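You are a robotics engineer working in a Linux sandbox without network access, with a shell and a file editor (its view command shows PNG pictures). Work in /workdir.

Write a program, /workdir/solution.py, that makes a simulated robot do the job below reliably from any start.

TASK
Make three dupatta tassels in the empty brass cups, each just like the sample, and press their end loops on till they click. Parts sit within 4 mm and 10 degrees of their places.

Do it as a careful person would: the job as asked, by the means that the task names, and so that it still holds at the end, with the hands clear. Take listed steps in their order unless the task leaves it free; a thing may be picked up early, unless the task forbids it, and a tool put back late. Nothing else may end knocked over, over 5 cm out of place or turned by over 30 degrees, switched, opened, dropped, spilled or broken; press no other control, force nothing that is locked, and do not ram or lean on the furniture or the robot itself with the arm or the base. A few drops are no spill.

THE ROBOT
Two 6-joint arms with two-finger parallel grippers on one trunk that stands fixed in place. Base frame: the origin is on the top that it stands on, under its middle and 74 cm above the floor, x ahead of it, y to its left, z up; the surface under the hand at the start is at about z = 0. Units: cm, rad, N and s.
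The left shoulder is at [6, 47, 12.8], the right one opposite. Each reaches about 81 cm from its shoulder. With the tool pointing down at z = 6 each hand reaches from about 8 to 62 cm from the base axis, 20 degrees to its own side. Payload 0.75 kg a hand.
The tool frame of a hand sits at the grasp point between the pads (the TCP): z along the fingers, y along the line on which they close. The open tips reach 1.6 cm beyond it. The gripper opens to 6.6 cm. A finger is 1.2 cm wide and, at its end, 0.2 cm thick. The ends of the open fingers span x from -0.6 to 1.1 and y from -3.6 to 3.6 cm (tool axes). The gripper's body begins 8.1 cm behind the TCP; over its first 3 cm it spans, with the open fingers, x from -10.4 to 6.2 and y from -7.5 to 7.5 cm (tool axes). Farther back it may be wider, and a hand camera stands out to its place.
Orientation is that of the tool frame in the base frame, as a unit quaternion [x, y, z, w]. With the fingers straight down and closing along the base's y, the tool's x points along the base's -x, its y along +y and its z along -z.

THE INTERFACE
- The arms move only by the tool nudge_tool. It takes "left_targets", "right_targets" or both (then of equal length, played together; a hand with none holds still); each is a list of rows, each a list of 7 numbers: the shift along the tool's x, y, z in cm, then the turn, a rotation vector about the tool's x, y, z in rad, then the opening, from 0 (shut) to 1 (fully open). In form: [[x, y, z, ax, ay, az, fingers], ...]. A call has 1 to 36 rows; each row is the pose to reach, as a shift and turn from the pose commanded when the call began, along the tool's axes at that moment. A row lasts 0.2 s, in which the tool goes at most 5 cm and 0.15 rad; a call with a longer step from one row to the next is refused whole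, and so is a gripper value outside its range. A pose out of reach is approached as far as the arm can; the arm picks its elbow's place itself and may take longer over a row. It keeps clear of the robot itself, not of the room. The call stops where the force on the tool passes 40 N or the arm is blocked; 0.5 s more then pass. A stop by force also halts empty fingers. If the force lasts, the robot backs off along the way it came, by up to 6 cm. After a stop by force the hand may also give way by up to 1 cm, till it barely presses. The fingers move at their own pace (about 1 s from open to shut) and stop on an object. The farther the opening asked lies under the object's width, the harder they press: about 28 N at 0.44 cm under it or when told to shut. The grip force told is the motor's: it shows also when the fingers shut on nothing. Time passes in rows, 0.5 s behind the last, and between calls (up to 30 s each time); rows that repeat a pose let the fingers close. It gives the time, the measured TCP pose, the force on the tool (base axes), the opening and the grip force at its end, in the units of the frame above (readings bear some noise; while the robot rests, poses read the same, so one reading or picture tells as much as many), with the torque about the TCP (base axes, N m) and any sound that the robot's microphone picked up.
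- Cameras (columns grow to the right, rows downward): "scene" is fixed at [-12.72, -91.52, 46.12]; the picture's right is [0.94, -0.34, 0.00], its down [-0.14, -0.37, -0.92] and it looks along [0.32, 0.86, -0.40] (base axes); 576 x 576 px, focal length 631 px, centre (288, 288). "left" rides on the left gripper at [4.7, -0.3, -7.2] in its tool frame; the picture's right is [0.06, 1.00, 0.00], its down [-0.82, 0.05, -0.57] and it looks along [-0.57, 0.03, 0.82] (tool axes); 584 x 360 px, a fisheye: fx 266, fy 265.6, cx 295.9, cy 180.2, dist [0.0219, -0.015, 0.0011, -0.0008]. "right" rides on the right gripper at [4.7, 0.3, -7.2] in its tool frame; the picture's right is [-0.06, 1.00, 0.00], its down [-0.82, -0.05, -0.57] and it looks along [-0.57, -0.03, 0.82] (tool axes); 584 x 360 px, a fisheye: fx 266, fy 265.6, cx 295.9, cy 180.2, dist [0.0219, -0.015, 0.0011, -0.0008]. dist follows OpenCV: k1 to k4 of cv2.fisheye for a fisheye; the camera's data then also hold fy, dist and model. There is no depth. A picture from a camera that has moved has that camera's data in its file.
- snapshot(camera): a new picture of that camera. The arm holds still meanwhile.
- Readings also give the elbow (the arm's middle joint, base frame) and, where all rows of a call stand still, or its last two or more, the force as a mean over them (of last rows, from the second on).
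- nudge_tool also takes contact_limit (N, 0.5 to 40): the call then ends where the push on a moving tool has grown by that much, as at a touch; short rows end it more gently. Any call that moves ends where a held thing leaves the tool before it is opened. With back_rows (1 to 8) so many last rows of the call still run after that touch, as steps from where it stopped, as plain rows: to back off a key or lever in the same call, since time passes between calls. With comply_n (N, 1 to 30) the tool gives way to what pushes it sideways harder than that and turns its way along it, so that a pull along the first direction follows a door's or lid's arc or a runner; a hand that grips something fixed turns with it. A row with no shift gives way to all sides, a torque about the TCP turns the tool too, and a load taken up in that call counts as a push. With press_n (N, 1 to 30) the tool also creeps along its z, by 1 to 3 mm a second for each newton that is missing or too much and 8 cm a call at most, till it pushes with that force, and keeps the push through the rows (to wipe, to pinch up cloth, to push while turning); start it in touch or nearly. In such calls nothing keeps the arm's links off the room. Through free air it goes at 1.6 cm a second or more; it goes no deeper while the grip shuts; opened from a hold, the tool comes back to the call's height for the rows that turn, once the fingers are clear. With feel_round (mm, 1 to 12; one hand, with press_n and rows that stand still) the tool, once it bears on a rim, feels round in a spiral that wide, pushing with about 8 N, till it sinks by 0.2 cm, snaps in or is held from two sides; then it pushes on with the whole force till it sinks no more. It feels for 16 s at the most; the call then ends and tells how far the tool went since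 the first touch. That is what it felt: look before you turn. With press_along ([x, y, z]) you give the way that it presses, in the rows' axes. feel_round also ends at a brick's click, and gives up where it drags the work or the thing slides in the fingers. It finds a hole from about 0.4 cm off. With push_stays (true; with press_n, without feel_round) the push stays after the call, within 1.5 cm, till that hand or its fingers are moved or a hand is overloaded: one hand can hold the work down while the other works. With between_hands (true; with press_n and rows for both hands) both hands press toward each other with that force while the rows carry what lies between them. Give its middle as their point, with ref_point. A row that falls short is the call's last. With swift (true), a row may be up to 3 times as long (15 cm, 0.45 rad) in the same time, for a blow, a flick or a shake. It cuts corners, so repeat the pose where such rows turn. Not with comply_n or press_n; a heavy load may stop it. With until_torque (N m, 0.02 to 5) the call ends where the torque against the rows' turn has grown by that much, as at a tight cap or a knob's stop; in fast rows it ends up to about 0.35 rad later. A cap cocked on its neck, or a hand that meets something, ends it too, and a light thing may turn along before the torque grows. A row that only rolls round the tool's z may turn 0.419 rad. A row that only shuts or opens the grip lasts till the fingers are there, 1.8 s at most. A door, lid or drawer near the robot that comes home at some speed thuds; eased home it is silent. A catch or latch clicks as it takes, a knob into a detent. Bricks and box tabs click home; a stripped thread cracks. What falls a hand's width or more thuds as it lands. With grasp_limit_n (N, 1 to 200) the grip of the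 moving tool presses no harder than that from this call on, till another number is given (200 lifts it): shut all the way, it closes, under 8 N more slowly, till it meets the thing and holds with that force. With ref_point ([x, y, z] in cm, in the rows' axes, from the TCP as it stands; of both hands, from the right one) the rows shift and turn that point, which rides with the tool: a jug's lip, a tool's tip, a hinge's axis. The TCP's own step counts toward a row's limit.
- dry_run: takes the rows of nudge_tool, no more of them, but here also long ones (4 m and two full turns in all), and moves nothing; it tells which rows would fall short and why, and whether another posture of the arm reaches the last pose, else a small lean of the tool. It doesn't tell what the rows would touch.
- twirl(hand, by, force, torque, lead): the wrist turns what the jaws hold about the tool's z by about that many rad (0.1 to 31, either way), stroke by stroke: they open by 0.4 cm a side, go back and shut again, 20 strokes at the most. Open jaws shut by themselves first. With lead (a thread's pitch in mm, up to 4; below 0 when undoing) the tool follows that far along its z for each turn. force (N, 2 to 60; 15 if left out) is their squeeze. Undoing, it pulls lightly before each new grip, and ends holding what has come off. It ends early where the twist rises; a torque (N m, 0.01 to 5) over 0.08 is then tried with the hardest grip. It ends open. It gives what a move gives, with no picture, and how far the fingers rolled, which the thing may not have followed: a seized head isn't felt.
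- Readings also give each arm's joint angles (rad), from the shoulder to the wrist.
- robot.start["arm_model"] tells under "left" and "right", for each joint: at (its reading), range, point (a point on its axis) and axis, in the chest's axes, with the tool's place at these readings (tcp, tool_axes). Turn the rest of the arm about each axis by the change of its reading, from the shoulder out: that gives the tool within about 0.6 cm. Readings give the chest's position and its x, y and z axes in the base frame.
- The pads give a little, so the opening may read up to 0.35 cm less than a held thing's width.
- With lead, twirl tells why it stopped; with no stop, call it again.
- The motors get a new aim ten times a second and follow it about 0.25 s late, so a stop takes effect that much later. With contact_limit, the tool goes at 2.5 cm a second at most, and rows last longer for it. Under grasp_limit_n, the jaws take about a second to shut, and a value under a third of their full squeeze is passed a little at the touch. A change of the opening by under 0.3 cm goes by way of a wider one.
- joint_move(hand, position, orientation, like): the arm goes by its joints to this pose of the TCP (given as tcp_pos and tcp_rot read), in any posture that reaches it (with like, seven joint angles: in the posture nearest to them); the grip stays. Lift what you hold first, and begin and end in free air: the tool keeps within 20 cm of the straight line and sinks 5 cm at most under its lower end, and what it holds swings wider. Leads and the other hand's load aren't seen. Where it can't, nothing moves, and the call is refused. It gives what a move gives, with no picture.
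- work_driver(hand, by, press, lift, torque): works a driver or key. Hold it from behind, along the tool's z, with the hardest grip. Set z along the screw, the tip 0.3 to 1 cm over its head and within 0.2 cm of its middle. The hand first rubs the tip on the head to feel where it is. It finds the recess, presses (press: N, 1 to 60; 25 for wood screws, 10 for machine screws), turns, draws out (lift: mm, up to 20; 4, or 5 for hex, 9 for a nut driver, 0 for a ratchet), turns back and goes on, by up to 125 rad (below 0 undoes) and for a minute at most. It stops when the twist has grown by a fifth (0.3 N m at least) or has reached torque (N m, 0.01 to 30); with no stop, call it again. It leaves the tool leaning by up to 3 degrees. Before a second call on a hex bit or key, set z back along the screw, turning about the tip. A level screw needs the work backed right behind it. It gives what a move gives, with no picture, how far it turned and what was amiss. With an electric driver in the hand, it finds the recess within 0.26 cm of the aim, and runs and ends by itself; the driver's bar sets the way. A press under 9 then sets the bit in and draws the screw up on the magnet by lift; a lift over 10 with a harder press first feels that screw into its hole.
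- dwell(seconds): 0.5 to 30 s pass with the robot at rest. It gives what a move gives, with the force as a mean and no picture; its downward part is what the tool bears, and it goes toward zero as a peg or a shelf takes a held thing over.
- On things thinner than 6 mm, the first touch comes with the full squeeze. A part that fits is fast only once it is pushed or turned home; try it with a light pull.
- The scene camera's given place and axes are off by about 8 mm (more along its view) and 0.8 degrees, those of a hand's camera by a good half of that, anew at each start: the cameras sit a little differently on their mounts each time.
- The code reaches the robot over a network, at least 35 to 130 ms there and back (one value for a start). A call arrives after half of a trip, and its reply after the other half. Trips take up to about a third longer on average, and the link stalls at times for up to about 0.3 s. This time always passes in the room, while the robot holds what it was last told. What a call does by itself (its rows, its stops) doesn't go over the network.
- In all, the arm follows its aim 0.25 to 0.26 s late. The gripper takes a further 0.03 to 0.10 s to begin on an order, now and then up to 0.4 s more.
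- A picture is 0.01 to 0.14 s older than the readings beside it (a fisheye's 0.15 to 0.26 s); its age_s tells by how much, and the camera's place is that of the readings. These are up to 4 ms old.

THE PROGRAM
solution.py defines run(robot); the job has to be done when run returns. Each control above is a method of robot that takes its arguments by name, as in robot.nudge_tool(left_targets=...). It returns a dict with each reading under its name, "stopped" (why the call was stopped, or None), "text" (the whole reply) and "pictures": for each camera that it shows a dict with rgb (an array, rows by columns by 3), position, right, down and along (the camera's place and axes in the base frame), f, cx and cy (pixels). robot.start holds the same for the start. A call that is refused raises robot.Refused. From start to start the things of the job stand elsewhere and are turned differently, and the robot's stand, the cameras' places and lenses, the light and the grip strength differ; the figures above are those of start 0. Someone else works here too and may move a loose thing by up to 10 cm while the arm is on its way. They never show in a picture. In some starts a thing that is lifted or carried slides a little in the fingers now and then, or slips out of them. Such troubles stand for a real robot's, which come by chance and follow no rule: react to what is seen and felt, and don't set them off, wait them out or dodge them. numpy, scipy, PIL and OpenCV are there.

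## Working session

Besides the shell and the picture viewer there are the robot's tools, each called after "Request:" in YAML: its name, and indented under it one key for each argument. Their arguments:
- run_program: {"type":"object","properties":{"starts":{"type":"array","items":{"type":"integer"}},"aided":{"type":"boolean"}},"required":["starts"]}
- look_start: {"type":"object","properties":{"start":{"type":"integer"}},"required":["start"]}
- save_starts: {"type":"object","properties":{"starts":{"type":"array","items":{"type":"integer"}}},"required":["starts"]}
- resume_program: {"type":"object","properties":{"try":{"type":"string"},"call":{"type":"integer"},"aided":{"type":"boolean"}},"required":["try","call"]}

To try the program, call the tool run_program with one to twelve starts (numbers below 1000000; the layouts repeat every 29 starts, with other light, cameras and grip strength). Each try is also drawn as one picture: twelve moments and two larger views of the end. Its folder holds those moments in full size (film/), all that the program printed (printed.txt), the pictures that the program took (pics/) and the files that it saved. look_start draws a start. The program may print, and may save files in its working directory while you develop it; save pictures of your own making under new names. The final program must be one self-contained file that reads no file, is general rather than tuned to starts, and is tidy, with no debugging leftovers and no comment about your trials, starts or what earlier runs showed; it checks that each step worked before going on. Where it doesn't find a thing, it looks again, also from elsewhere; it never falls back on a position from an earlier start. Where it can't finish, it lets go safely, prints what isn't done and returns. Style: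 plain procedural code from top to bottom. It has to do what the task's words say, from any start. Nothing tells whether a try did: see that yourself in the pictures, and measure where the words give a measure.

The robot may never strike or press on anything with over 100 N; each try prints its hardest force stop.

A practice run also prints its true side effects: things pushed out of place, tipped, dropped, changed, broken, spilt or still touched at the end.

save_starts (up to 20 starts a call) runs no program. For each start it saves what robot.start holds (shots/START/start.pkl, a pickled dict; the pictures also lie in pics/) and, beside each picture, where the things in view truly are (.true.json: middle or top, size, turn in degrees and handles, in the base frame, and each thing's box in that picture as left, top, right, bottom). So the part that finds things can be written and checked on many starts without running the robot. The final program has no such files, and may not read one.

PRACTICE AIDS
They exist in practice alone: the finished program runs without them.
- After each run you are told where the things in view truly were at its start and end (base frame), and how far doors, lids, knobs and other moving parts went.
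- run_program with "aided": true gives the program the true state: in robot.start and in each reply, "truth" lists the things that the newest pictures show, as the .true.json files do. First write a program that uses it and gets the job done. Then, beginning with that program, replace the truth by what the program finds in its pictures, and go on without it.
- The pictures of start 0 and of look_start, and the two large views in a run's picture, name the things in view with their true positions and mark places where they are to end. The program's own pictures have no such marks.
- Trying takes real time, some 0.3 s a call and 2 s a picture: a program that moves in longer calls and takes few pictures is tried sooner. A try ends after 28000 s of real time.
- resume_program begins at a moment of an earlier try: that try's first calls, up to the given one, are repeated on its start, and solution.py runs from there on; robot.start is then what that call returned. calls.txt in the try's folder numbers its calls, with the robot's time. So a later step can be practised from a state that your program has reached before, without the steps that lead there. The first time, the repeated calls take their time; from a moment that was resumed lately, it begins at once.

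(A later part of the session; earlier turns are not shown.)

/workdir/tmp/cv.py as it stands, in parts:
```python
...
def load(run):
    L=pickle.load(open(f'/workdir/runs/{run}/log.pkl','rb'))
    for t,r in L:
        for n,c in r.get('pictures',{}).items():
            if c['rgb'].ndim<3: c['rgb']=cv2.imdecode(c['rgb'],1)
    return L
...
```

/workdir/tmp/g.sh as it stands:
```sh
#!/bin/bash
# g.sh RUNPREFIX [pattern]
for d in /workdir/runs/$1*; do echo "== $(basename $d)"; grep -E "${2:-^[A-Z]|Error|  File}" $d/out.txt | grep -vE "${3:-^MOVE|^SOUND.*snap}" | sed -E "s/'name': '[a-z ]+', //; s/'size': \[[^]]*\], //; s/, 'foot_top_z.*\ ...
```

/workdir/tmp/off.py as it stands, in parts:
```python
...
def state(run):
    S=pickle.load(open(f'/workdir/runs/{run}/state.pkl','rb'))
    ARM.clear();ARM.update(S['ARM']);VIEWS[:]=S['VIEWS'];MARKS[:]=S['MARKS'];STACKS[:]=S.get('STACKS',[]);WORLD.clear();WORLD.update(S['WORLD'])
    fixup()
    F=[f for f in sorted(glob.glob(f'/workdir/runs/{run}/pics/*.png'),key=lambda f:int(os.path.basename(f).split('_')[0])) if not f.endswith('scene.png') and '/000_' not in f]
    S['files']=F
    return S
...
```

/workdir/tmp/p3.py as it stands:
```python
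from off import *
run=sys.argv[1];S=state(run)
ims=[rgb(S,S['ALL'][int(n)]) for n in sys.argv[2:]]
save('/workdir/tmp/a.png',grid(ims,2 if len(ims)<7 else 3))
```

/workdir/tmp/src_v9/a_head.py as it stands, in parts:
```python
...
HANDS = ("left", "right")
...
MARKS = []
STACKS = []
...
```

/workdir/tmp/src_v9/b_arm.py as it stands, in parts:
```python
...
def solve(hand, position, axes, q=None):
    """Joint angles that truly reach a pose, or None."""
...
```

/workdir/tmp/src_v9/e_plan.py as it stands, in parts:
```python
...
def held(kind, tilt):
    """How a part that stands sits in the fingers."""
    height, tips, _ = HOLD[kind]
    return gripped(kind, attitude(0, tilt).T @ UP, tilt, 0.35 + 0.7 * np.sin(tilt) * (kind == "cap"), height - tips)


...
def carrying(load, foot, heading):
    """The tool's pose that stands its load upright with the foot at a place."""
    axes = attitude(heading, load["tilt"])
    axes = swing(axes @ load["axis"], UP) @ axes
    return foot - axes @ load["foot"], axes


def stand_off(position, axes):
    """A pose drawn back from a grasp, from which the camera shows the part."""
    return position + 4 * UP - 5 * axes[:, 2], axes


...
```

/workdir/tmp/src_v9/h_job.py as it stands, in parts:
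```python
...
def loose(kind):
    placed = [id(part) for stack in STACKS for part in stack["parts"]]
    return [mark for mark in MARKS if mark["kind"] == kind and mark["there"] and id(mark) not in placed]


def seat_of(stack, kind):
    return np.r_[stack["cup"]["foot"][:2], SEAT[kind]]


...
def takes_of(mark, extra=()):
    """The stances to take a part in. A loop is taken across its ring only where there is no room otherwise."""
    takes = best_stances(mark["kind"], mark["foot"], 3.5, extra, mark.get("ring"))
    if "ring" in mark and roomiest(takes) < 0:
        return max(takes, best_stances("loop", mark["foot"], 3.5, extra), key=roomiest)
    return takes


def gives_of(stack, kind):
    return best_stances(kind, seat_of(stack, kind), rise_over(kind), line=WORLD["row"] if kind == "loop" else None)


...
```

Request:
run_program:
  starts: [200,201,202,203,204,205,206,207,208,209,210,211]
  aided: true

```text
start 200: the program ran to its end; ended at 829 s after 551 calls; force stops 0; side effects: none; picture: runs/024_start200/film.png
truly, at the start (base frame, cm): silk tassel middle [30.8, 35.9, 7.2], turned -118.0 degrees; bell cap middle [18.2, -12.9, 0.8], turned 85.0 degrees; large bead middle [15.4, -7.4, 1.2], turned 127.0 degrees; pearl bead middle [17.6, -29.1, 0.8], turned -62.0 degrees; silk tassel middle [28.1, 30.8, 7.2], turned -118.0 degrees; bell cap middle [26.2, -31.6, 1.2], turned -52.0 degrees; large bead middle [9.0, -20.0, 1.2], turned 3.0 degrees; pearl bead middle [23.9, 2.6, 0.8], turned 143.0 degrees; silk tassel middle [25.3, 25.7, 7.2], turned -118.0 degrees; bell cap middle [23.2, 12.7, 0.8], turned 153.0 degrees; large bead middle [42.7, -44.9, 1.2], turned -97.0 degrees; pearl bead middle [36.6, -48.7, 0.8],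 turned 28.0 degrees; end loop middle [39.4, -25.5, 1.7], turned -56.0 degrees; end loop middle [28.1, -45.4, 1.3], turned -90.0 degrees; end loop middle [15.4, 2.1, 1.3], turned -59.0 degrees; spare bead middle [28.1, -21.6, 1.6], turned -90.0 degrees
truly, at the end (base frame, cm): silk tassel middle [32.5, -7.0, 8.2], turned -129.0 degrees; bell cap middle [32.4, 7.0, 9.2], turned 108.0 degrees; large bead middle [32.5, 7.0, 11.2], turned 150.0 degrees; pearl bead middle [32.6, 0.1, 13.1], turned 3.0 degrees; silk tassel middle [32.5, 0.1, 8.2], turned -129.0 degrees; bell cap middle [32.4, -7.0, 9.2], turned -33.0 degrees; large bead middle [32.5, 0.1, 11.2], turned -20.0 degrees; pearl bead middle [32.5, 7.0, 13.1], turned 154.0 degrees; silk tassel middle [32.5, 7.0, 8.2], turned -131.0 degrees; bell cap middle [32.5, 0.1, 9.2], turned 165.0 degrees; large bead middle [32.5, -7.0, 11.2], turned -15.0 degrees; pearl bead middle [32.5, -6.9, 13.1], turned 87.0 degrees; end loop middle [32.5, -7.0, 15.2], turned 88.0 degrees; end loop middle [32.5, 0.1, 15.2], turned -91.0 degrees; end loop middle [32.5, 7.0, 15.2], turned -88.0 degrees; spare bead middle [23.3, -38.4, 1.6], turned -90.0 degrees

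start 201: the program ran to its end; ended at 744 s after 531 calls; force stops 0; side effects: none; picture: runs/024_start201/film.png
truly, at the start (base frame, cm): silk tassel middle [33.9, 43.2, 7.2], turned -91.0 degrees; bell cap middle [13.2, -13.1, 0.8], turned -170.0 degrees; large bead middle [35.0, -37.4, 1.2], turned -5.0 degrees; pearl bead middle [36.6, -24.4, 1.2], turned 11.0 degrees; silk tassel middle [33.7, 37.4, 7.2], turned -91.0 degrees; bell cap middle [28.3, -8.5, 1.2], turned -89.0 degrees; large bead middle [26.3, 24.9, 1.2], turned 18.0 degrees; pearl bead middle [28.1, 3.4, 0.8], turned 122.0 degrees; silk tassel middle [33.6, 31.6, 7.2], turned -91.0 degrees; bell cap middle [26.5, 16.5, 0.8], turned -43.0 degrees; large bead middle [14.9, -33.2, 1.2], turned -76.0 degrees; pearl bead middle [12.6, -1.7, 0.8], turned 120.0 degrees; end loop middle [51.5, 4.4, 1.3], turned -29.0 degrees; end loop middle [42.9, -20.0, 1.7], turned 171.0 degrees; end loop middle [32.2, 15.5, 1.3], turned -104.0 degrees; spare bead middle [34.9, -10.0, 1.6], turned -87.0 degrees
truly, at the end (base frame, cm): silk tassel middle [37.5, 2.9, 8.2], turned -128.0 degrees; bell cap middle [37.5, 16.9, 9.2], turned -134.0 degrees; large bead middle [37.5, 3.0, 11.2], turned 36.0 degrees; pearl bead middle [37.4, 2.9, 13.1], turned 35.0 degrees; silk tassel middle [37.5, 10.0, 8.2], turned -120.0 degrees; bell cap middle [37.4, 2.9, 9.2], turned -101.0 degrees; large bead middle [37.5, 17.0, 11.2], turned 22.0 degrees; pearl bead middle [37.4, 10.0, 13.1], turned 136.0 degrees; silk tassel middle [37.5, 17.0, 8.2], turned -106.0 degrees; bell cap middle [37.5, 10.1, 9.2], turned -37.0 degrees; large bead middle [37.5, 10.0, 11.2], turned -132.0 degrees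; pearl bead middle [37.5, 17.1, 13.1], turned -157.0 degrees; end loop middle [37.5, 17.0, 15.2], turned -90.0 degrees; end loop middle [37.5, 2.9, 15.2], turned -82.0 degrees; end loop middle [37.5, 10.0, 15.2], turned -90.0 degrees; tassel stand middle [33.7, 37.4, 1.2], turned -91.0 degrees

start 202: the program ran to its end; ended at 835 s after 569 calls; force stops 0; side effects: none; picture: runs/024_start202/film.png
truly, at the start (base frame, cm): silk tassel middle [27.1, 45.7, 7.2], turned -130.0 degrees; bell cap middle [37.5, 7.6, 0.8], turned -73.0 degrees; large bead middle [38.1, -29.9, 1.2], turned -121.0 degrees; pearl bead middle [34.2, -39.8, 0.8], turned -156.0 degrees; silk tassel middle [23.4, 41.2, 7.2], turned -130.0 degrees; bell cap middle [7.9, -13.2, 0.8], turned -117.0 degrees; large bead middle [31.1, -22.8, 1.6], turned -25.0 degrees; pearl bead middle [14.7, 9.5, 0.8], turned 151.0 degrees; silk tassel middle [19.7, 36.8, 7.2], turned -130.0 degrees; bell cap middle [39.2, -2.3, 0.8], turned 86.0 degrees; large bead middle [11.9, -1.1, 1.2], turned 140.0 degrees; pearl bead middle [14.2, -36.3, 0.8], turned -100.0 degrees; end loop middle [45.9, -13.8, 1.3], turned 84.0 degrees; end loop middle [38.4, -24.2, 1.3], turned 100.0 degrees; end loop middle [4.0, -6.9, 1.3], turned 24.0 degrees; ball of yarn middle [48.1, -26.9, 4.7], turned -97.0 degrees
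truly, at the end (base frame, cm): silk tassel middle [27.5, 17.0, 8.2], turned 178.0 degrees; bell cap middle [27.5, 10.1, 9.2], turned -82.0 degrees; large bead middle [27.4, 10.0, 11.2], turned -50.0 degrees; pearl bead middle [27.5, 3.0, 13.1], turned -103.0 degrees; silk tassel middle [27.5, 10.0, 8.2], turned -172.0 degrees; bell cap middle [27.5, 2.9, 9.2], turned -136.0 degrees; large bead middle [27.4, 2.9, 11.2], turned -2.0 degrees; pearl bead middle [27.4, 17.0, 13.1], turned 175.0 degrees; silk tassel middle [27.5, 2.9, 8.2], turned -171.0 degrees; bell cap middle [27.4, 17.1, 9.2], turned 80.0 degrees; large bead middle [27.4, 17.0, 11.2], turned -145.0 degrees; pearl bead middle [27.5, 10.0, 13.1], turned 22.0 degrees; end loop middle [27.5, 17.0, 15.2], turned 92.0 degrees; end loop middle [27.5, 10.0, 15.2], turned -90.0 degrees; end loop middle [27.5, 2.9, 15.2], turned 86.0 degrees; tassel stand middle [23.3, 41.2, 1.2], turned -130.0 degrees

start 203: the program ran to its end; ended at 716 s after 521 calls; force stops 0; side effects: none; picture: runs/024_start203/film.png
truly, at the start (base frame, cm): silk tassel middle [12.7, 33.3, 7.2], turned -92.0 degrees; bell cap middle [37.8, -34.5, 0.8], turned 45.0 degrees; large bead middle [5.5, -12.2, 1.2], turned -20.0 degrees; pearl bead middle [24.2, -47.6, 0.8], turned 19.0 degrees; silk tassel middle [12.5, 27.5, 7.2], turned -92.0 degrees; bell cap middle [26.3, -31.9, 1.2], turned 71.0 degrees; large bead middle [38.4, -13.4, 1.2], turned 138.0 degrees; pearl bead middle [29.2, -39.7, 1.2], turned -141.0 degrees; silk tassel middle [12.3, 21.7, 7.2], turned -92.0 degrees; bell cap middle [16.3, -1.9, 0.8], turned -82.0 degrees; large bead middle [35.0, -1.9, 1.2], turned -129.0 degrees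; pearl bead middle [11.3, -12.0, 0.8], turned 1.0 degrees; end loop middle [30.2, -33.0, 1.7], turned -71.0 degrees; end loop middle [33.8, -40.5, 1.7], turned -132.0 degrees; end loop middle [1.5, -16.7, 1.3], turned 129.0 degrees; spare bead middle [27.9, -21.6, 1.2], turned -90.0 degrees
truly, at the end (base frame, cm): silk tassel middle [27.4, -7.0, 8.2], turned -92.0 degrees; bell cap middle [27.5, -6.9, 9.2], turned 108.0 degrees; large bead middle [27.5, 0.0, 11.2], turned -46.0 degrees; pearl bead middle [27.5, 7.0, 13.1], turned -21.0 degrees; silk tassel middle [27.4, 0.0, 8.2], turned -82.0 degrees; bell cap middle [27.4, 0.0, 9.2], turned 110.0 degrees; large bead middle [27.5, -7.1, 11.2], turned 152.0 degrees; pearl bead middle [27.5, 0.0, 13.1], turned -137.0 degrees; silk tassel middle [27.5, 7.1, 8.2], turned -76.0 degrees; bell cap middle [27.5, 7.1, 9.2], turned -63.0 degrees; large bead middle [27.5, 7.1, 11.2], turned -73.0 degrees; pearl bead middle [27.4, -6.9, 13.1], turned -19.0 degrees; end loop middle [27.4, -7.0, 15.2], turned -89.0 degrees; end loop middle [27.5, 7.1, 15.2], turned -88.0 degrees; end loop middle [27.4, 0.0, 15.2], turned 91.0 degrees; ball of yarn middle [53.1, -44.5, 10.5], turned -73.0 degrees

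start 204: the program ran to its end; ended at 738 s after 511 calls; force stops 0; side effects: none; picture: runs/024_start204/film.png
truly, at the start (base frame, cm): silk tassel middle [30.8, 31.4, 7.2], turned -122.0 degrees; bell cap middle [33.5, -13.7, 0.8], turned 58.0 degrees; large bead middle [7.0, -18.9, 1.2], turned 115.0 degrees; pearl bead middle [19.3, -11.5, 0.8], turned 5.0 degrees; silk tassel middle [27.8, 26.4, 7.2], turned -122.0 degrees; bell cap middle [9.2, -28.9, 0.8], turned 133.0 degrees; large bead middle [21.7, -47.8, 1.2], turned 80.0 degrees; pearl bead middle [35.0, 10.2, 0.8], turned 106.0 degrees; silk tassel middle [24.7, 21.5, 7.2], turned -122.0 degrees; bell cap middle [45.4, -1.5, 0.8], turned -109.0 degrees; large bead middle [39.2, -1.6, 1.2], turned 157.0 degrees; pearl bead middle [23.9, -37.5, 1.2], turned -34.0 degrees; end loop middle [37.6, -25.4, 1.3], turned 153.0 degrees; end loop middle [30.4, -48.7, 1.3], turned -173.0 degrees; end loop middle [16.0, -7.5, 1.3], turned -80.0 degrees; spare bead middle [27.9, -21.6, 1.2], turned -90.0 degrees
truly, at the end (base frame, cm): silk tassel middle [27.5, -6.9, 8.2], turned -144.0 degrees; bell cap middle [27.4, -6.9, 9.2], turned 61.0 degrees; large bead middle [27.5, 0.0, 11.2], turned 92.0 degrees; pearl bead middle [27.6, -6.9, 13.1], turned -2.0 degrees; silk tassel middle [27.5, 0.1, 8.2], turned -130.0 degrees; bell cap middle [27.5, 0.0, 9.2], turned 154.0 degrees; large bead middle [27.4, -6.9, 11.2], turned -138.0 degrees; pearl bead middle [27.6, 0.0, 13.1], turned 61.0 degrees; silk tassel middle [27.5, 7.0, 8.2], turned -130.0 degrees; bell cap middle [27.5, 7.0, 9.2], turned -119.0 degrees; large bead middle [27.5, 7.0, 11.2], turned 150.0 degrees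; pearl bead middle [27.5, 7.0, 13.1], turned 51.0 degrees; end loop middle [27.5, -6.9, 15.2], turned -96.0 degrees; end loop middle [27.5, 0.1, 15.2], turned -90.0 degrees; end loop middle [27.5, 7.0, 15.2], turned -91.0 degrees; ball of yarn middle [53.1, -44.4, 10.5], turned -73.0 degrees

start 205: the program ran to its end; ended at 867 s after 641 calls; force stops 0; side effects: none; picture: runs/024_start205/film.png
truly, at the start (base frame, cm): silk tassel middle [40.0, 38.5, 7.2], turned -78.0 degrees; bell cap middle [23.1, 7.1, 0.8], turned 127.0 degrees; large bead middle [52.9, -16.6, 1.2], turned -23.0 degrees; pearl bead middle [37.7, -7.3, 0.8], turned -152.0 degrees; silk tassel middle [41.2, 32.8, 7.2], turned -78.0 degrees; bell cap middle [17.7, -21.5, 0.8], turned -151.0 degrees; large bead middle [25.9, -6.5, 1.2], turned -120.0 degrees; pearl bead middle [17.7, -1.8, 0.8], turned -154.0 degrees; silk tassel middle [42.4, 27.2, 7.2], turned -78.0 degrees; bell cap middle [40.0, -0.9, 0.8], turned 55.0 degrees; large bead middle [22.3, -42.5, 1.2], turned 55.0 degrees; pearl bead middle [31.8, -22.9, 1.2], turned 85.0 degrees; end loop middle [32.6, -39.7, 1.3], turned -8.0 degrees; end loop middle [43.2, -45.3, 1.3], turned 135.0 degrees; end loop middle [23.6, -21.7, 1.7], turned -66.0 degrees; spare bead middle [28.1, -16.6, 1.6], turned -90.0 degrees
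truly, at the end (base frame, cm): silk tassel middle [32.5, -1.9, 8.2], turned -138.0 degrees; bell cap middle [32.5, 12.1, 9.2], turned 138.0 degrees; large bead middle [32.5, 4.9, 11.2], turned 81.0 degrees; pearl bead middle [32.5, -2.0, 13.1], turned 171.0 degrees; silk tassel middle [32.5, 5.0, 8.2], turned -114.0 degrees; bell cap middle [32.5, 5.0, 9.2], turned -94.0 degrees; large bead middle [32.5, 12.0, 11.2], turned -135.0 degrees; pearl bead middle [32.5, 12.0, 13.1], turned -133.0 degrees; silk tassel middle [32.5, 12.1, 8.2], turned -131.0 degrees; bell cap middle [32.5, -2.0, 9.2], turned 60.0 degrees; large bead middle [32.4, -1.9, 11.2], turned -11.0 degrees; pearl bead middle [32.5, 5.0, 13.1], turned 127.0 degrees; end loop middle [32.5, 12.1, 15.2], turned 89.0 degrees; end loop middle [32.5, 5.0, 15.2], turned -93.0 degrees; end loop middle [32.5, -1.9, 15.2], turned -87.0 degrees; spare bead middle [23.3, -33.4, 1.6], turned -90.0 degrees

start 206: the program ran to its end; ended at 776 s after 552 calls; force stops 0; side effects: none; picture: runs/024_start206/film.png
truly, at the start (base frame, cm): silk tassel middle [19.5, 34.6, 7.2], turned -121.0 degrees; bell cap middle [41.7, 4.4, 0.8], turned 57.0 degrees; large bead middle [26.5, -4.6, 1.2], turned 175.0 degrees; pearl bead middle [7.6, -25.2, 0.8], turned -146.0 degrees; silk tassel middle [16.5, 29.6, 7.2], turned -121.0 degrees; bell cap middle [3.5, -12.5, 0.8], turned 122.0 degrees; large bead middle [36.1, -3.1, 1.2], turned -87.0 degrees; pearl bead middle [45.4, -7.9, 0.8], turned 58.0 degrees; silk tassel middle [13.6, 24.6, 7.2], turned -121.0 degrees; bell cap middle [37.3, -35.3, 0.8], turned -133.0 degrees; large bead middle [50.3, 7.2, 1.2], turned -29.0 degrees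; pearl bead middle [20.8, 9.0, 0.8], turned -162.0 degrees; end loop middle [35.4, -28.0, 1.7], turned -169.0 degrees; end loop middle [25.6, -37.5, 1.3], turned -148.0 degrees; end loop middle [18.3, -19.6, 1.7], turned -99.0 degrees; ball of yarn middle [48.1, -26.9, 4.7], turned -97.0 degrees
truly, at the end (base frame, cm): silk tassel middle [27.5, 3.0, 8.2], turned -127.0 degrees; bell cap middle [27.4, 16.9, 9.2], turned 52.0 degrees; large bead middle [27.5, 2.9, 11.2], turned 178.0 degrees; pearl bead middle [27.4, 3.0, 13.1], turned 164.0 degrees; silk tassel middle [27.5, 10.0, 8.2], turned -122.0 degrees; bell cap middle [27.5, 2.9, 9.2], turned 96.0 degrees; large bead middle [27.4, 10.0, 11.2], turned -87.0 degrees; pearl bead middle [27.4, 17.0, 13.1], turned 58.0 degrees; silk tassel middle [27.4, 17.0, 8.2], turned -103.0 degrees; bell cap middle [27.5, 10.0, 9.2], turned -23.0 degrees; large bead middle [27.4, 17.0, 11.2], turned -41.0 degrees; pearl bead middle [27.5, 9.9, 13.1], turned -152.0 degrees; end loop middle [27.5, 10.0, 15.2], turned -88.0 degrees; end loop middle [27.5, 3.0, 15.2], turned -90.0 degrees; end loop middle [27.4, 17.0, 15.2], turned -91.0 degrees; ball of yarn middle [53.1, -34.5, 10.5], turned -73.0 degrees

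start 207: the program ran to its end; ended at 764 s after 529 calls; force stops 0; side effects: none; picture: runs/024_start207/film.png
truly, at the start (base frame, cm): silk tassel middle [12.5, 34.7, 7.2], turned -78.0 degrees; bell cap middle [19.7, -26.1, 1.2], turned -29.0 degrees; large bead middle [15.5, -6.3, 1.2], turned 62.0 degrees; pearl bead middle [34.2, -48.6, 0.8], turned -130.0 degrees; bell cap middle [9.4, -8.6, 0.8], turned -148.0 degrees; large bead middle [39.5, -14.2, 1.2], turned 0.0 degrees; pearl bead middle [34.9, -7.9, 0.8], turned 53.0 degrees; silk tassel middle [14.9, 23.3, 7.2], turned -78.0 degrees; bell cap middle [7.0, -23.2, 0.8], turned 172.0 degrees; large bead middle [41.3, -5.2, 1.2], turned 70.0 degrees; pearl bead middle [25.0, -36.9, 1.2], turned -118.0 degrees; end loop middle [33.2, -34.8, 1.7], turned -160.0 degrees; end loop middle [38.4, -49.7, 1.3], turned -12.0 degrees; end loop middle [14.4, -2.0, 1.3], turned 63.0 degrees; magnifying glass middle [56.5, 48.0, 0.9], turned -65.0 degrees; ball of yarn middle [53.1, -44.4, 10.5], turned -73.0 degrees
truly, at the end (base frame, cm): silk tassel middle [27.4, 7.0, 8.2], turned -77.0 degrees; bell cap middle [27.4, -7.0, 9.2], turned -28.0 degrees; large bead middle [27.4, 7.0, 11.2], turned 81.0 degrees; pearl bead middle [27.5, 0.1, 13.1], turned -61.0 degrees; silk tassel middle [27.5, -7.0, 8.2], turned -93.0 degrees; bell cap middle [27.5, 7.0, 9.2], turned -51.0 degrees; large bead middle [27.5, -6.9, 11.2], turned 16.0 degrees; pearl bead middle [27.4, -6.9, 13.1], turned 17.0 degrees; silk tassel middle [27.4, 0.0, 8.2], turned -74.0 degrees; bell cap middle [27.4, -0.1, 9.2], turned 157.0 degrees; large bead middle [27.5, 0.0, 11.2], turned 84.0 degrees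; pearl bead middle [27.5, 7.0, 13.1], turned -49.0 degrees; end loop middle [27.4, 0.0, 15.2], turned -90.0 degrees; end loop middle [27.4, 7.0, 15.2], turned 91.0 degrees; end loop middle [27.5, -7.0, 15.2], turned 92.0 degrees; ball of yarn middle [53.1, -44.4, 10.5], turned -73.0 degrees

start 208: the program ran to its end; ended at 755 s after 546 calls; force stops 0; side effects: none; picture: runs/024_start208/film.png
truly, at the start (base frame, cm): silk tassel middle [19.4, 39.9, 7.2], turned -117.0 degrees; large bead middle [13.0, -24.8, 1.2], turned 102.0 degrees; pearl bead middle [25.8, -43.0, 0.8], turned -170.0 degrees; silk tassel middle [16.8, 34.7, 7.2], turned -117.0 degrees; bell cap middle [38.1, -1.7, 0.8], turned -82.0 degrees; large bead middle [20.6, 5.0, 1.2], turned 145.0 degrees; pearl bead middle [45.2, -12.9, 0.8], turned 100.0 degrees; silk tassel middle [14.2, 29.5, 7.2], turned -117.0 degrees; bell cap middle [38.7, 12.3, 0.8], turned 124.0 degrees; large bead middle [37.7, -34.3, 1.2], turned -57.0 degrees; pearl bead middle [6.9, -28.2, 0.8], turned -53.0 degrees; end loop middle [32.7, -22.8, 1.7], turned -90.0 degrees; end loop middle [25.1, -27.5, 1.7], turned 62.0 degrees; end loop middle [16.5, -10.7, 1.7], turned -131.0 degrees; spare bead middle [27.9, -11.6, 1.2], turned -90.0 degrees; spare bead middle [23.1, -11.6, 1.6], turned -90.0 degrees
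truly, at the end (base frame, cm): silk tassel middle [27.4, 17.0, 8.2], turned -141.0 degrees; bell cap middle [27.4, 2.9, 9.2], turned 1.0 degrees; large bead middle [27.6, 10.0, 11.2], turned 155.0 degrees; pearl bead middle [27.5, 3.0, 13.1], turned -144.0 degrees; silk tassel middle [27.5, 10.0, 8.2], turned -102.0 degrees; bell cap middle [27.4, 10.0, 9.2], turned -87.0 degrees; large bead middle [27.4, 17.1, 11.2], turned 145.0 degrees; pearl bead middle [27.4, 17.1, 13.1], turned 104.0 degrees; silk tassel middle [27.4, 3.0, 8.2], turned -101.0 degrees; bell cap middle [27.4, 17.0, 9.2], turned 100.0 degrees; large bead middle [27.4, 3.0, 11.2], turned 33.0 degrees; pearl bead middle [27.5, 9.9, 13.1], turned -168.0 degrees; end loop middle [27.5, 10.0, 15.2], turned -93.0 degrees; end loop middle [27.4, 3.0, 15.2], turned 92.0 degrees; end loop middle [27.4, 17.0, 15.2], turned -87.0 degrees; ball of yarn middle [53.1, -34.4, 10.5], turned -73.0 degrees

start 209: the program ran to its end; ended at 800 s after 553 calls; force stops 0; side effects: none; picture: runs/024_start209/film.png
truly, at the start (base frame, cm): silk tassel middle [18.1, 37.5, 7.2], turned -63.0 degrees; bell cap middle [33.8, -21.5, 1.2], turned 177.0 degrees; large bead middle [39.5, -33.8, 1.2], turned 6.0 degrees; pearl bead middle [45.3, -3.6, 0.8], turned 118.0 degrees; silk tassel middle [20.8, 32.3, 7.2], turned -63.0 degrees; bell cap middle [21.2, -22.8, 0.8], turned 53.0 degrees; large bead middle [52.5, 13.4, 1.2], turned 112.0 degrees; pearl bead middle [57.4, -2.9, 0.8], turned -116.0 degrees; silk tassel middle [23.4, 27.2, 7.2], turned -63.0 degrees; bell cap middle [20.7, -35.5, 0.8], turned 17.0 degrees; large bead middle [21.9, -5.1, 1.2], turned -59.0 degrees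; pearl bead middle [32.8, -3.5, 0.8], turned 149.0 degrees; end loop middle [38.0, -20.7, 1.7], turned -89.0 degrees; end loop middle [39.9, -42.3, 1.3], turned 32.0 degrees; end loop middle [18.4, 8.0, 1.3], turned -14.0 degrees; spare bead middle [33.1, -11.6, 1.6], turned -90.0 degrees
truly, at the end (base frame, cm): silk tassel middle [37.5, 17.0, 8.2], turned -68.0 degrees; bell cap middle [37.5, 17.0, 9.2], turned -161.0 degrees; large bead middle [37.4, 3.0, 11.2], turned -35.0 degrees; pearl bead middle [37.4, 10.0, 13.1], turned 137.0 degrees; silk tassel middle [37.5, 3.0, 8.2], turned -86.0 degrees; bell cap middle [37.4, 3.0, 9.2], turned 83.0 degrees; large bead middle [37.4, 10.0, 11.2], turned 70.0 degrees; pearl bead middle [37.4, 3.0, 13.1], turned -99.0 degrees; silk tassel middle [37.4, 10.0, 8.2], turned -64.0 degrees; bell cap middle [37.5, 9.9, 9.2], turned 149.0 degrees; large bead middle [37.5, 17.1, 11.2], turned -28.0 degrees; pearl bead middle [37.5, 17.1, 13.1], turned 121.0 degrees; end loop middle [37.4, 10.0, 15.2], turned -86.0 degrees; end loop middle [37.5, 3.0, 15.2], turned 87.0 degrees; end loop middle [37.5, 17.0, 15.2], turned 94.0 degrees; spare bead middle [28.7, -28.3, 1.6], turned -90.0 degrees

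start 210: the program ran to its end; ended at 887 s after 500 calls; force stops 3, the hardest at 40 N; side effects: none; picture: runs/024_start210/film.png
truly, at the start (base frame, cm): silk tassel middle [26.3, 30.1, 7.2], turned -58.0 degrees; bell cap middle [6.4, -14.9, 0.8], turned -149.0 degrees; large bead middle [36.0, -44.7, 1.6], turned 136.0 degrees; pearl bead middle [32.1, -33.6, 1.2], turned -112.0 degrees; silk tassel middle [29.3, 25.2, 7.2], turned -58.0 degrees; bell cap middle [34.3, -52.7, 0.8], turned 177.0 degrees; large bead middle [22.8, 0.0, 1.2], turned 133.0 degrees; pearl bead middle [19.0, -6.3, 0.8], turned -26.0 degrees; silk tassel middle [32.4, 20.3, 7.2], turned -58.0 degrees; bell cap middle [40.9, -14.9, 0.8], turned 80.0 degrees; large bead middle [39.2, -34.4, 1.6], turned 17.0 degrees; pearl bead middle [44.6, -6.3, 0.8], turned -37.0 degrees; end loop middle [48.7, -14.3, 1.3], turned 76.0 degrees; end loop middle [21.2, -52.4, 1.3], turned -82.0 degrees; end loop middle [23.8, -9.5, 1.3], turned 155.0 degrees; spare bead middle [32.9, -26.6, 1.2], turned -90.0 degrees
truly, at the end (base frame, cm): silk tassel middle [32.5, -11.9, 8.2], turned -100.0 degrees; bell cap middle [6.4, -14.9, 0.8], turned -149.0 degrees; large bead middle [36.0, -44.7, 1.6], turned 136.0 degrees; pearl bead middle [32.1, -33.6, 1.2], turned -112.0 degrees; silk tassel middle [9.2, -17.9, 1.2], turned -56.0 degrees; bell cap middle [34.3, -52.7, 0.8], turned 177.0 degrees; large bead middle [22.8, 0.0, 1.2], turned 133.0 degrees; pearl bead middle [19.0, -6.3, 0.8], turned -26.0 degrees; silk tassel middle [22.2, -15.9, 1.0], turned -106.0 degrees; bell cap middle [40.9, -14.9, 0.8], turned 80.0 degrees; large bead middle [39.2, -34.4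, 1.6], turned 17.0 degrees; pearl bead middle [44.6, -6.3, 0.8], turned -37.0 degrees; end loop middle [48.7, -14.3, 1.3], turned 76.0 degrees; end loop middle [21.2, -52.4, 1.3], turned -82.0 degrees; end loop middle [23.8, -9.5, 1.3], turned 155.0 degrees; spare bead middle [23.3, -43.4, 1.6], turned -90.0 degrees

start 211: the program ran to its end; ended at 783 s after 565 calls; force stops 0; side effects: none; picture: runs/024_start211/film.png
truly, at the start (base frame, cm): silk tassel middle [23.8, 40.0, 7.2], turned -104.0 degrees; bell cap middle [20.5, -2.3, 0.8], turned 21.0 degrees; large bead middle [7.3, -25.6, 1.2], turned 105.0 degrees; pearl bead middle [10.6, -1.5, 0.8], turned 127.0 degrees; silk tassel middle [22.4, 34.4, 7.2], turned -104.0 degrees; bell cap middle [21.3, -28.0, 1.2], turned 46.0 degrees; large bead middle [19.3, -44.3, 1.2], turned -115.0 degrees; pearl bead middle [27.5, -31.9, 1.2], turned 36.0 degrees; silk tassel middle [21.0, 28.8, 7.2], turned -104.0 degrees; bell cap middle [43.1, -0.8, 0.8], turned 54.0 degrees; large bead middle [39.9, 7.8, 1.2], turned -178.0 degrees; pearl bead middle [8.4, -6.3, 0.8], turned -70.0 degrees; end loop middle [33.5, -26.2, 1.7], turned -151.0 degrees; end loop middle [30.7, -36.1, 1.7], turned -38.0 degrees; end loop middle [19.8, -23.7, 1.7], turned -112.0 degrees; spare bead middle [27.9, -16.6, 1.2], turned -90.0 degrees
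truly, at the end (base frame, cm): silk tassel middle [27.5, -2.0, 8.2], turned -137.0 degrees; bell cap middle [27.5, 11.9, 9.2], turned 6.0 degrees; large bead middle [27.5, -2.0, 11.2], turned 52.0 degrees; pearl bead middle [27.6, 12.0, 13.1], turned -162.0 degrees; silk tassel middle [27.5, 5.0, 8.2], turned -130.0 degrees; bell cap middle [27.5, -2.0, 9.2], turned 63.0 degrees; large bead middle [27.4, 5.0, 11.2], turned 45.0 degrees; pearl bead middle [27.5, 5.1, 13.1], turned 84.0 degrees; silk tassel middle [27.5, 12.0, 8.2], turned -112.0 degrees; bell cap middle [27.4, 5.1, 9.2], turned 43.0 degrees; large bead middle [27.6, 11.9, 11.2], turned 140.0 degrees; pearl bead middle [27.5, -2.0, 13.1], turned -93.0 degrees; end loop middle [27.5, -2.0, 15.2], turned -87.0 degrees; end loop middle [27.5, 12.0, 15.2], turned 85.0 degrees; end loop middle [27.5, 5.0, 15.2], turned -89.0 degrees; ball of yarn middle [53.1, -39.4, 10.5], turned -73.0 degrees
```

```bash
cd /workdir; W=170 tmp/g.sh 024 'TROUBLE|MISSED|TURNED|RAKE|LOAD NOT|CAME ALONG|thud|DONE|Error|STOPPED' | head -120
```

```text
== 024_start200
TROUBLE a loop is not where it was 678.2 call 480 pic 121
TROUBLE a loop is not where it was 711.9 call 493 pic 126
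DONE [5, 5, 5]
== 024_start201
RAKE [27.77 -9. 0.35] right 18 60.192766488914295 0.35621217248875187 call 204 pic 55
TROUBLE a bead is not where it was 439.2 call 309 pic 81
DONE [5, 5, 5]
== 024_start202
TROUBLE a loop is not where it was 732.4 call 507 pic 127
DONE [5, 5, 5]
== 024_start203
DONE [5, 5, 5]
== 024_start204
DONE [5, 5, 5]
== 024_start205
MISSED cap [-0.07 -0.06 -0.08] | T-e [-0.25 0.51 -0.03] tilt 0 call 197 pic 54
MISSED cap [-0. 0.05 -0.13] | T-e [-0.25 0.64 -0.17] tilt 0 call 245 pic 65
MISSED cap [ 0.04 0.02 -0.15] | T-e [-0.32 0.58 -0.15] tilt 0 call 263 pic 69
MISSED cap [-0.03 -0.11 -0.17] | T-e [-0.31 0.66 -0.13] tilt 0 call 277 pic 73
MISSED cap [0.01 0.17 0.15] | T-e [-0.27 0.62 -0.15] tilt 0 call 291 pic 77
TROUBLE a loop's ring stands otherwise than it seemed 781.4 call 582 pic 141
DONE [5, 5, 5]
== 024_start206
MISSED cap [ 0.02 0. -0.1 ] | T-e [-0.18 0.48 -0. ] tilt 0 call 223 pic 61
TROUBLE a pearl is not where it was 532.2 call 373 pic 96
TURNED loop 36 | T-e [-0.29 0.17 0.08] tilt 1 call 531 pic 133
MISSED loop [ 0.01 -0.15 -0.43] | T-e [-0.2 0.45 -0.17] tilt 1 call 531 pic 133
DONE [5, 5, 5]
== 024_start207
TROUBLE a cap is not where it was 222.9 call 146 pic 43
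TROUBLE a loop's ring stands otherwise than it seemed 714.0 call 498 pic 127
DONE [5, 5, 5]
== 024_start208
MISSED bead [ 0.18 -0.05 0.56] | T-e [ 0.02 0.45 -0.11] tilt 3 call 321 pic 82
TURNED pearl 19 | T-e [ 0.06 0.48 -0.17] tilt 23 call 427 pic 106
TROUBLE a loop's ring stands otherwise than it seemed 709.9 call 516 pic 126
DONE [5, 5, 5]
== 024_start209
TROUBLE a cap is not where it was 224.4 call 148 pic 43
MISSED loop [-0.05 0.02 -0.21] | T-e [ 0.7 -0.03 0.01] tilt 1 call 531 pic 131
DONE [5, 5, 5]
== 024_start210
TROUBLE the left hand cannot reach [ 31.4 -11.2 16.9] 145.2 call 82 pic 28
TROUBLE a tassel is nowhere to be seen 387.6 call 189 pic 75
 MISSED [-0.08 0.12 6.23] | T-e [ 0.42 -0.47 0.52] tilt 15
STOPPED 228 stopped in row 6 (left hand): the force on the tool passed its limit at 40 N (the readings are from after the stop)
TROUBLE the left hand was stopped: stopped in row 6 (left hand): the force on the tool passed its limit at 40 N (the readings are from after the stop) 441.6 call 228 pic 
TURNED tassel 14 | T-e [ 0.39 0.4 -0.12] tilt 11 call 258 pic 90
TURNED tassel 36 | T-e [0.39 0.26 0.39] tilt 11 call 260 pic 91
TROUBLE the tassel has turned too far in the fingers 502.3 call 260 pic 91
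TURNED tassel 6 | T-e [0.59 0.43 0.36] tilt 92 call 287 pic 99
 MISSED [-1.11 1.01 3.27] | T-e [0.55 0.21 0.08] tilt 14
TURNED tassel 16 | T-e [ 0.3 -0.02 0.1 ] tilt 14 call 343 pic 109
TURNED tassel 7 | T-e [ 0.44 0.33 -0. ] tilt 6 call 345 pic 110
TROUBLE the tassel has turned too far in the fingers 638.9 call 345 pic 110
STOPPED 348 stopped in row 9 (right hand): the force on the tool passed its limit at 40 N (the readings are from after the stop)
TROUBLE the right hand was stopped: stopped in row 9 (right hand): the force on the tool passed its limit at 40 N (the readings are from after the stop) 646.0 call 348 pi
TURNED tassel 19 | T-e [ 0.19 -0.01 -0.1 ] tilt 21 call 352 pic 111
TURNED tassel 6 | T-e [0.71 0.08 0.16] tilt 12 call 379 pic 119
TURNED tassel 6 | T-e [0.59 0.2 0.14] tilt 10 call 382 pic 120
 MISSED [0.01 0.01 6.29] | T-e [ 1.05 -0.1 0.46] tilt 17
TURNED tassel 9 | T-e [ 1.03 -0.23 0.38] tilt 19 call 402 pic 122
STOPPED 406 stopped in row 4 (left hand): the force on the tool passed its limit at 40 N (the readings are from after the stop)
TROUBLE the left hand was stopped: stopped in row 4 (left hand): the force on the tool passed its limit at 40 N (the readings are from after the stop) 736.6 call 406 pic 
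TURNED tassel 7 | T-e [ 1.29 -0.61 1.23] tilt 21 call 410 pic 124
 MISSED [-0.93 0.74 4.02] | T-e [-0.21 -0.06 0.03] tilt 19
TURNED tassel 15 | T-e [-0.3 0.13 0.32] tilt 18 call 459 pic 133
TURNED tassel 9 | T-e [-0.03 0.33 0.23] tilt 12 call 461 pic 134
 MISSED [-1.38 1.23 4.2 ] | T-e [-0.16 0.17 0.24] tilt 17
TURNED tassel 28 | T-e [0.32 0.47 0.2 ] tilt 20 call 484 pic 136
TROUBLE the tassel has turned too far in the fingers 849.7 call 484 pic 136
TURNED tassel 10 | T-e [0.41 0.32 0.01] tilt 8 call 488 pic 137
DONE [0, 0, 0]
== 024_start211
TURNED bead 16 | T-e [-0.01 -0.01 0.03] tilt 18 call 289 pic 74
TURNED pearl 12 | T-e [-0.03 0.06 0.03] tilt 0 call 391 pic 96
MISSED pearl [-0.02 0.01 0.83] | T-e [ 0.08 0.16 -0.03] tilt 3 call 420 pic 103
DONE [5, 5, 5]
```

```bash
cd /workdir; grep -vE "^   (sink|centre)" runs/024_start210/out.txt | sed -E "s/'name': '[a-z ]+', //; s/'size': \[[^]]*\], //; s/, 'foot_top_z.*\}/}/; s/array\(//g; s/  +/ /g" | cut -c1-200 | sed -n 5,110p
```

```text
MOVE tassel [26.16 29.84 0.8 ] to [ 32.07 -12.36 1.8 ] left 26 rooms 3.0 4.0 headings [-40.4 -66.29] 73.4 call 52 pic 23
travel left 13
 sight tassel (0.94, 0.42, 0.005, [ 0.81, 0.23, -1.27], dtype=float32))
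 located [ 0.16 -0.1 -0. ] | T-e [-0.02 0.36 -0.05] tilt 0
 sight tassel (0.92, 0.45, 0.024, [ 0.78, 0.21, -1.32], dtype=float32))
 located [ 0.08 -0.02 -0. ] | T-e [-0.09 0.39 -0.05] tilt 0
 sight tassel (0.71, 0.44, 0.025, [ 0.56, 0.13, -1.36], dtype=float32))
 located [-0.05 0.03 0. ] | T-e [-0.05 0.35 -0.05] tilt 0
 gripped 1.72 off [-0.01 -0.1 -0.13] moved [-0. -0. -0.02]
 grasp | T-e [-0. 0.39 0.07] tilt 1
 load [0.09 0.1 0.22] turned 2 match 0.74 width 1.72 | T-e [-0.12 0.35 0.27] tilt 1
travel left 39
 load [ 0.34 -0.08 -0.24] turned 4 match 0.77 width 1.72 | T-e [0.49 0.12 0.27] tilt 2
 rim ([-0.03, 0.03, -0. ]), 0.2736733)
 hover [ 0.09 -0.16 0.33] | T-e [0.47 0.08 0.22] tilt 5
 seated [-0.01 0.04 -0.08] | T-e [0.46 0.1 0.23] tilt 2
TROUBLE the left hand cannot reach [ 31.4 -11.2 16.9] 145.2 call 82 pic 28
Setback: the left hand cannot reach [ 31.4 -11.2 16.9]
travel left 5
 sight tassel (0.29, 0.42, 0.002, [ 0.24, -0.23, -0.86], dtype=float32))
 sight tassel (0.29, 0.42, -0.004, [ 0.24, -0.23, -0.86], dtype=float32))
 sight tassel (0.29, 0.42, 0.009, [ 0.23, -0.2 , -0.87], dtype=float32))
 sight tassel (0.28, 0.45, 0.033, [ 0.19, -0.18, -0.83], dtype=float32))
 sight tassel (0.29, 0.42, 0.006, [ 0.24, -0.23, -0.86], dtype=float32))
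 sight tassel (0.28, 0.45, 0.02, [ 0.2 , -0.17, -0.87], dtype=float32))
 sight tassel (0.28, 0.45, 0.013, [ 0.2 , -0.17, -0.86], dtype=float32))
 sits None
REVIEWED tassel False False call 87 pic 29
travel left 29
travel right 19
 candidates tassel []
travel right 6
 candidates tassel []
travel right 18
travel left 19
 candidates tassel [(0.49, [ 33.43, -17.25, 1.18]))]
travel left 19
travel right 17
travel right 22
travel right 44
 rest 0.15 3
EXAMINED tassel [ 33.43 -17.25 1.18] None {'centre': [32.6, -11.9, 8.3], 'yaw': -83.0, 'tilt': 1} call 102 pic 35
travel right 27
 candidates tassel []
travel right 8
 candidates tassel []
travel right 13
travel left 1
 candidates tassel []
travel left 12
 candidates tassel []
travel left 11
 candidates tassel []
travel left 11
 candidates tassel []
travel left 11
 candidates tassel []
travel left 11
 candidates tassel [(0.5, [ 34.4 , -16.86, 1.18]))]
travel left 9
 candidates tassel [(0.46, [ 32.88, -15.88, 1.18]))]
travel left 12
 candidates tassel [(0.37, [ 34.47, -15.74, 3.25]))]
travel left 26
travel right 17
travel right 22
travel right 43
 rest 0.16 3
EXAMINED tassel [ 34.47 -15.74 3.25] None {'centre': [32.5, -12.0, 8.2], 'yaw': -83.0, 'tilt': 0} call 130 pic 48
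travel right 22
travel left 28
 candidates tassel [(0.44, [ 32.45, -15.73, 1.18]))]
travel left 28
travel right 18
travel right 22
travel right 44
 rest 0.2 3
EXAMINED tassel [ 32.45 -15.73 1.18] None {'centre': [32.5, -12.0, 8.2], 'yaw': -83.0, 'tilt': 0} call 140 pic 52
travel right 22
travel left 26
 candidates tassel [(0.47, [ 33.32, -16.22, 1.18]))]
travel left 26
travel right 10
 candidates tassel []
travel right 8
 candidates tassel []
travel right 10
 candidates tassel []
travel right 13
 candidates tassel [(0.31, [30.93, -7.1 , 2.78]))]
RENEW right [-0. 0.01 -0.03 -0. 0.01 0. ] call 152 pic 57
travel right 8
 candidates tassel []
travel right 9
 candidates tassel [(0.45, [33.38, -7.99, 1.18]))]
travel right 19
travel right 21
travel right 42
 rest 0.24 3
EXAMINED tassel [33.38 -7.99 1.18] None {'centre': [32.2, -11.4, 8.4], 'yaw': -83.0, 'tilt': 7} call 163 pic 62
travel right 33
 candidates tassel [(0.41, [ 36.2 , -10.62, 1.18]))]
travel right 21
travel right 21
travel right 42
 rest 0.18 3
```

```bash
cd /workdir/tmp; rm -f a.png; python3 p3.py 024_start210 25 26 27 28 29 32
```

```text
(no output)
```

View /workdir/tmp/a.png

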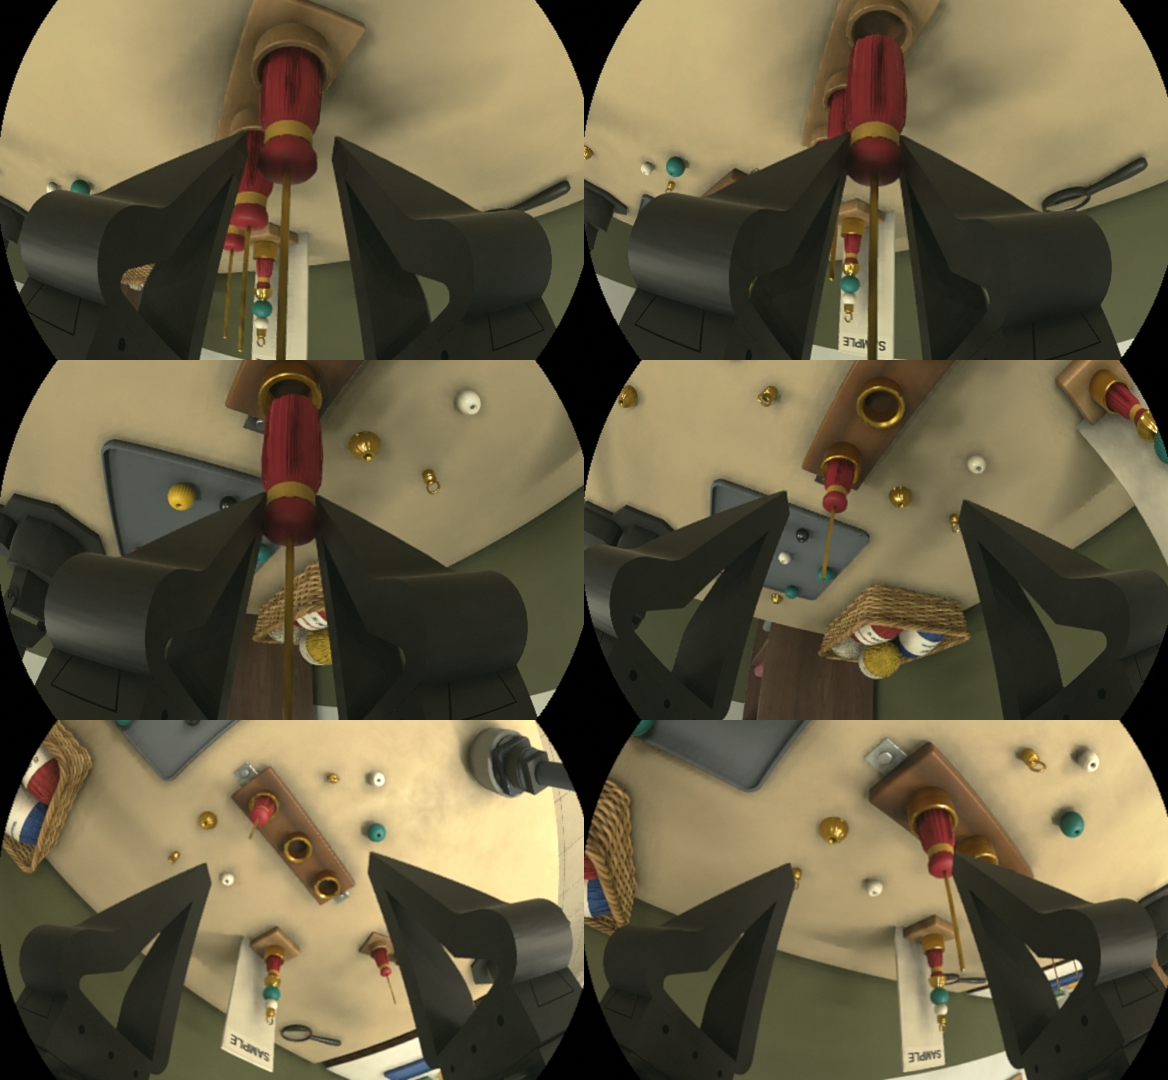

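```bash
cd /workdir/tmp; cat > s1.py <<'E'
from off import *
for d in sorted(glob.glob('/workdir/runs/02[0-4]_*')):
    run=os.path.basename(d)
    try: S=state(run)
    except Exception: continue
    out=[]
    for h in HANDS:
        q=[(c[2][h+'_joint angles'][3],i) for i,c in enumerate(S['CALLS']) if h+'_joint angles' in c[2] and i>52]
        m=min(q);out.append((h,m,sum(a<.6 for a,_ in q)))
    if min(o[1][0] for o in out)<.62: print(run,int(run.split('start')[1])%29,out,np.round(STACKS[1]['cup']['foot'],0))
S=state('024_start210')
ck=pickle.load(open('/workdir/runs/024_start210/'+sorted([os.path.basename(f) for f in glob.glob('/workdir/runs/024_start210/ck*')],key=lambda s:int(s[2:-4]))[1],'rb'))
MARKS[:]=ck['MARKS'];STACKS[:]=ck['STACKS']
far=min(STACKS,key=lambda s:s['cup']['foot'][1])
g=gives_of(far,'tassel')
for m in loose('tassel'):
    t=takes_of(m);print(m['foot'])
    for w in g:
        if w[0]=='left':
            p,a=carrying(held('tassel',w[1]),seat_of(far,'tassel'),g[w][2]);q=solve('left',*stand_off(p,a))
            print('  ',round(np.degrees(w[1])),'give',np.round(g[w],2),'q',round(q[2],2),'take',np.round(t[w],2) if w in t else None)
E
python3 s1.py
```

```text
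020_start11 11 [('left', (0.826, 224), 0), ('right', (0.513, 289), 3)] [38.  0.  2.]
020_start12 12 [('left', (0.682, 477), 0), ('right', (0.574, 473), 1)] [37. 10.  2.]
020_start15 15 [('left', (1.108, 337), 0), ('right', (0.574, 152), 2)] [38.  9.  2.]
020_start17 17 [('left', (0.866, 394), 0), ('right', (0.597, 212), 1)] [33.  5.  2.]
020_start18 18 [('left', (0.382, 113), 17), ('right', (0.473, 329), 1)] [37. -0.  2.]
020_start23 23 [('left', (0.677, 313), 0), ('right', (0.471, 379), 3)] [37.  0.  2.]
021_start24 24 [('left', (0.648, 225), 0), ('right', (0.572, 285), 1)] [28. -5.  2.]
021_start25 25 [('left', (0.89, 265), 0), ('right', (0.588, 495), 1)] [32.  5.  2.]
021_start27 27 [('left', (0.641, 298), 0), ('right', (0.567, 384), 6)] [37.  9.  2.]
021_start28 28 [('left', (0.593, 499), 1), ('right', (0.674, 311), 0)] [28. 10.  2.]
021_start31 2 [('left', (0.908, 84), 0), ('right', (0.597, 604), 1)] [33.  4.  2.]
021_start35 6 [('left', (0.681, 341), 0), ('right', (0.492, 496), 4)] [37. 10.  2.]
023_start109 22 [('left', (0.892, 445), 0), ('right', (0.606, 224), 0)] [33. 10.  2.]
023_start56 27 [('left', (0.773, 454), 0), ('right', (0.586, 156), 1)] [37. 10.  2.]
023_start57 28 [('left', (0.548, 488), 1), ('right', (0.532, 420), 1)] [27. 10.  2.]
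024_start201 27 [('left', (0.798, 446), 0), ('right', (0.602, 254), 0)] [37. 10.  2.]
024_start202 28 [('left', (0.625, 484), 0), ('right', (0.508, 406), 1)] [28. 10.  2.]
024_start208 5 [('left', (0.724, 393), 0), ('right', (0.593, 427), 1)] [28. 10.  2.]
024_start209 6 [('left', (0.698, 361), 0), ('right', (0.585, 501), 1)] [37. 10.  2.]
024_start210 7 [('left', (0.3, 71), 32), ('right', (0.857, 173), 0)] [32. -5.  2.]
024_start211 8 [('left', (1.038, 153), 0), ('right', (0.52, 328), 1)] [27.  5.  2.]
[32.17 19.91  0.8 ]
   26 give [ 1.35  3.98 -1.16] q 0.76 take [0.89 1.74 0.77]
   34 give [ 1.35  4.   -1.16] q 1.09 take [0.93 1.24 0.51]
   42 give [ 1.35  4.01 -1.16] q 1.32 take [0.95 1.46 0.51]
[29.15 24.88  0.8 ]
   26 give [ 1.35  3.98 -1.16] q 0.76 take [ 1.35  2.98 -0.76]
   34 give [ 1.35  4.   -1.16] q 1.09 take [ 1.28  3.   -0.5 ]
   42 give [ 1.35  4.01 -1.16] q 1.32 take [ 1.28  3.01 -0.5 ]
```

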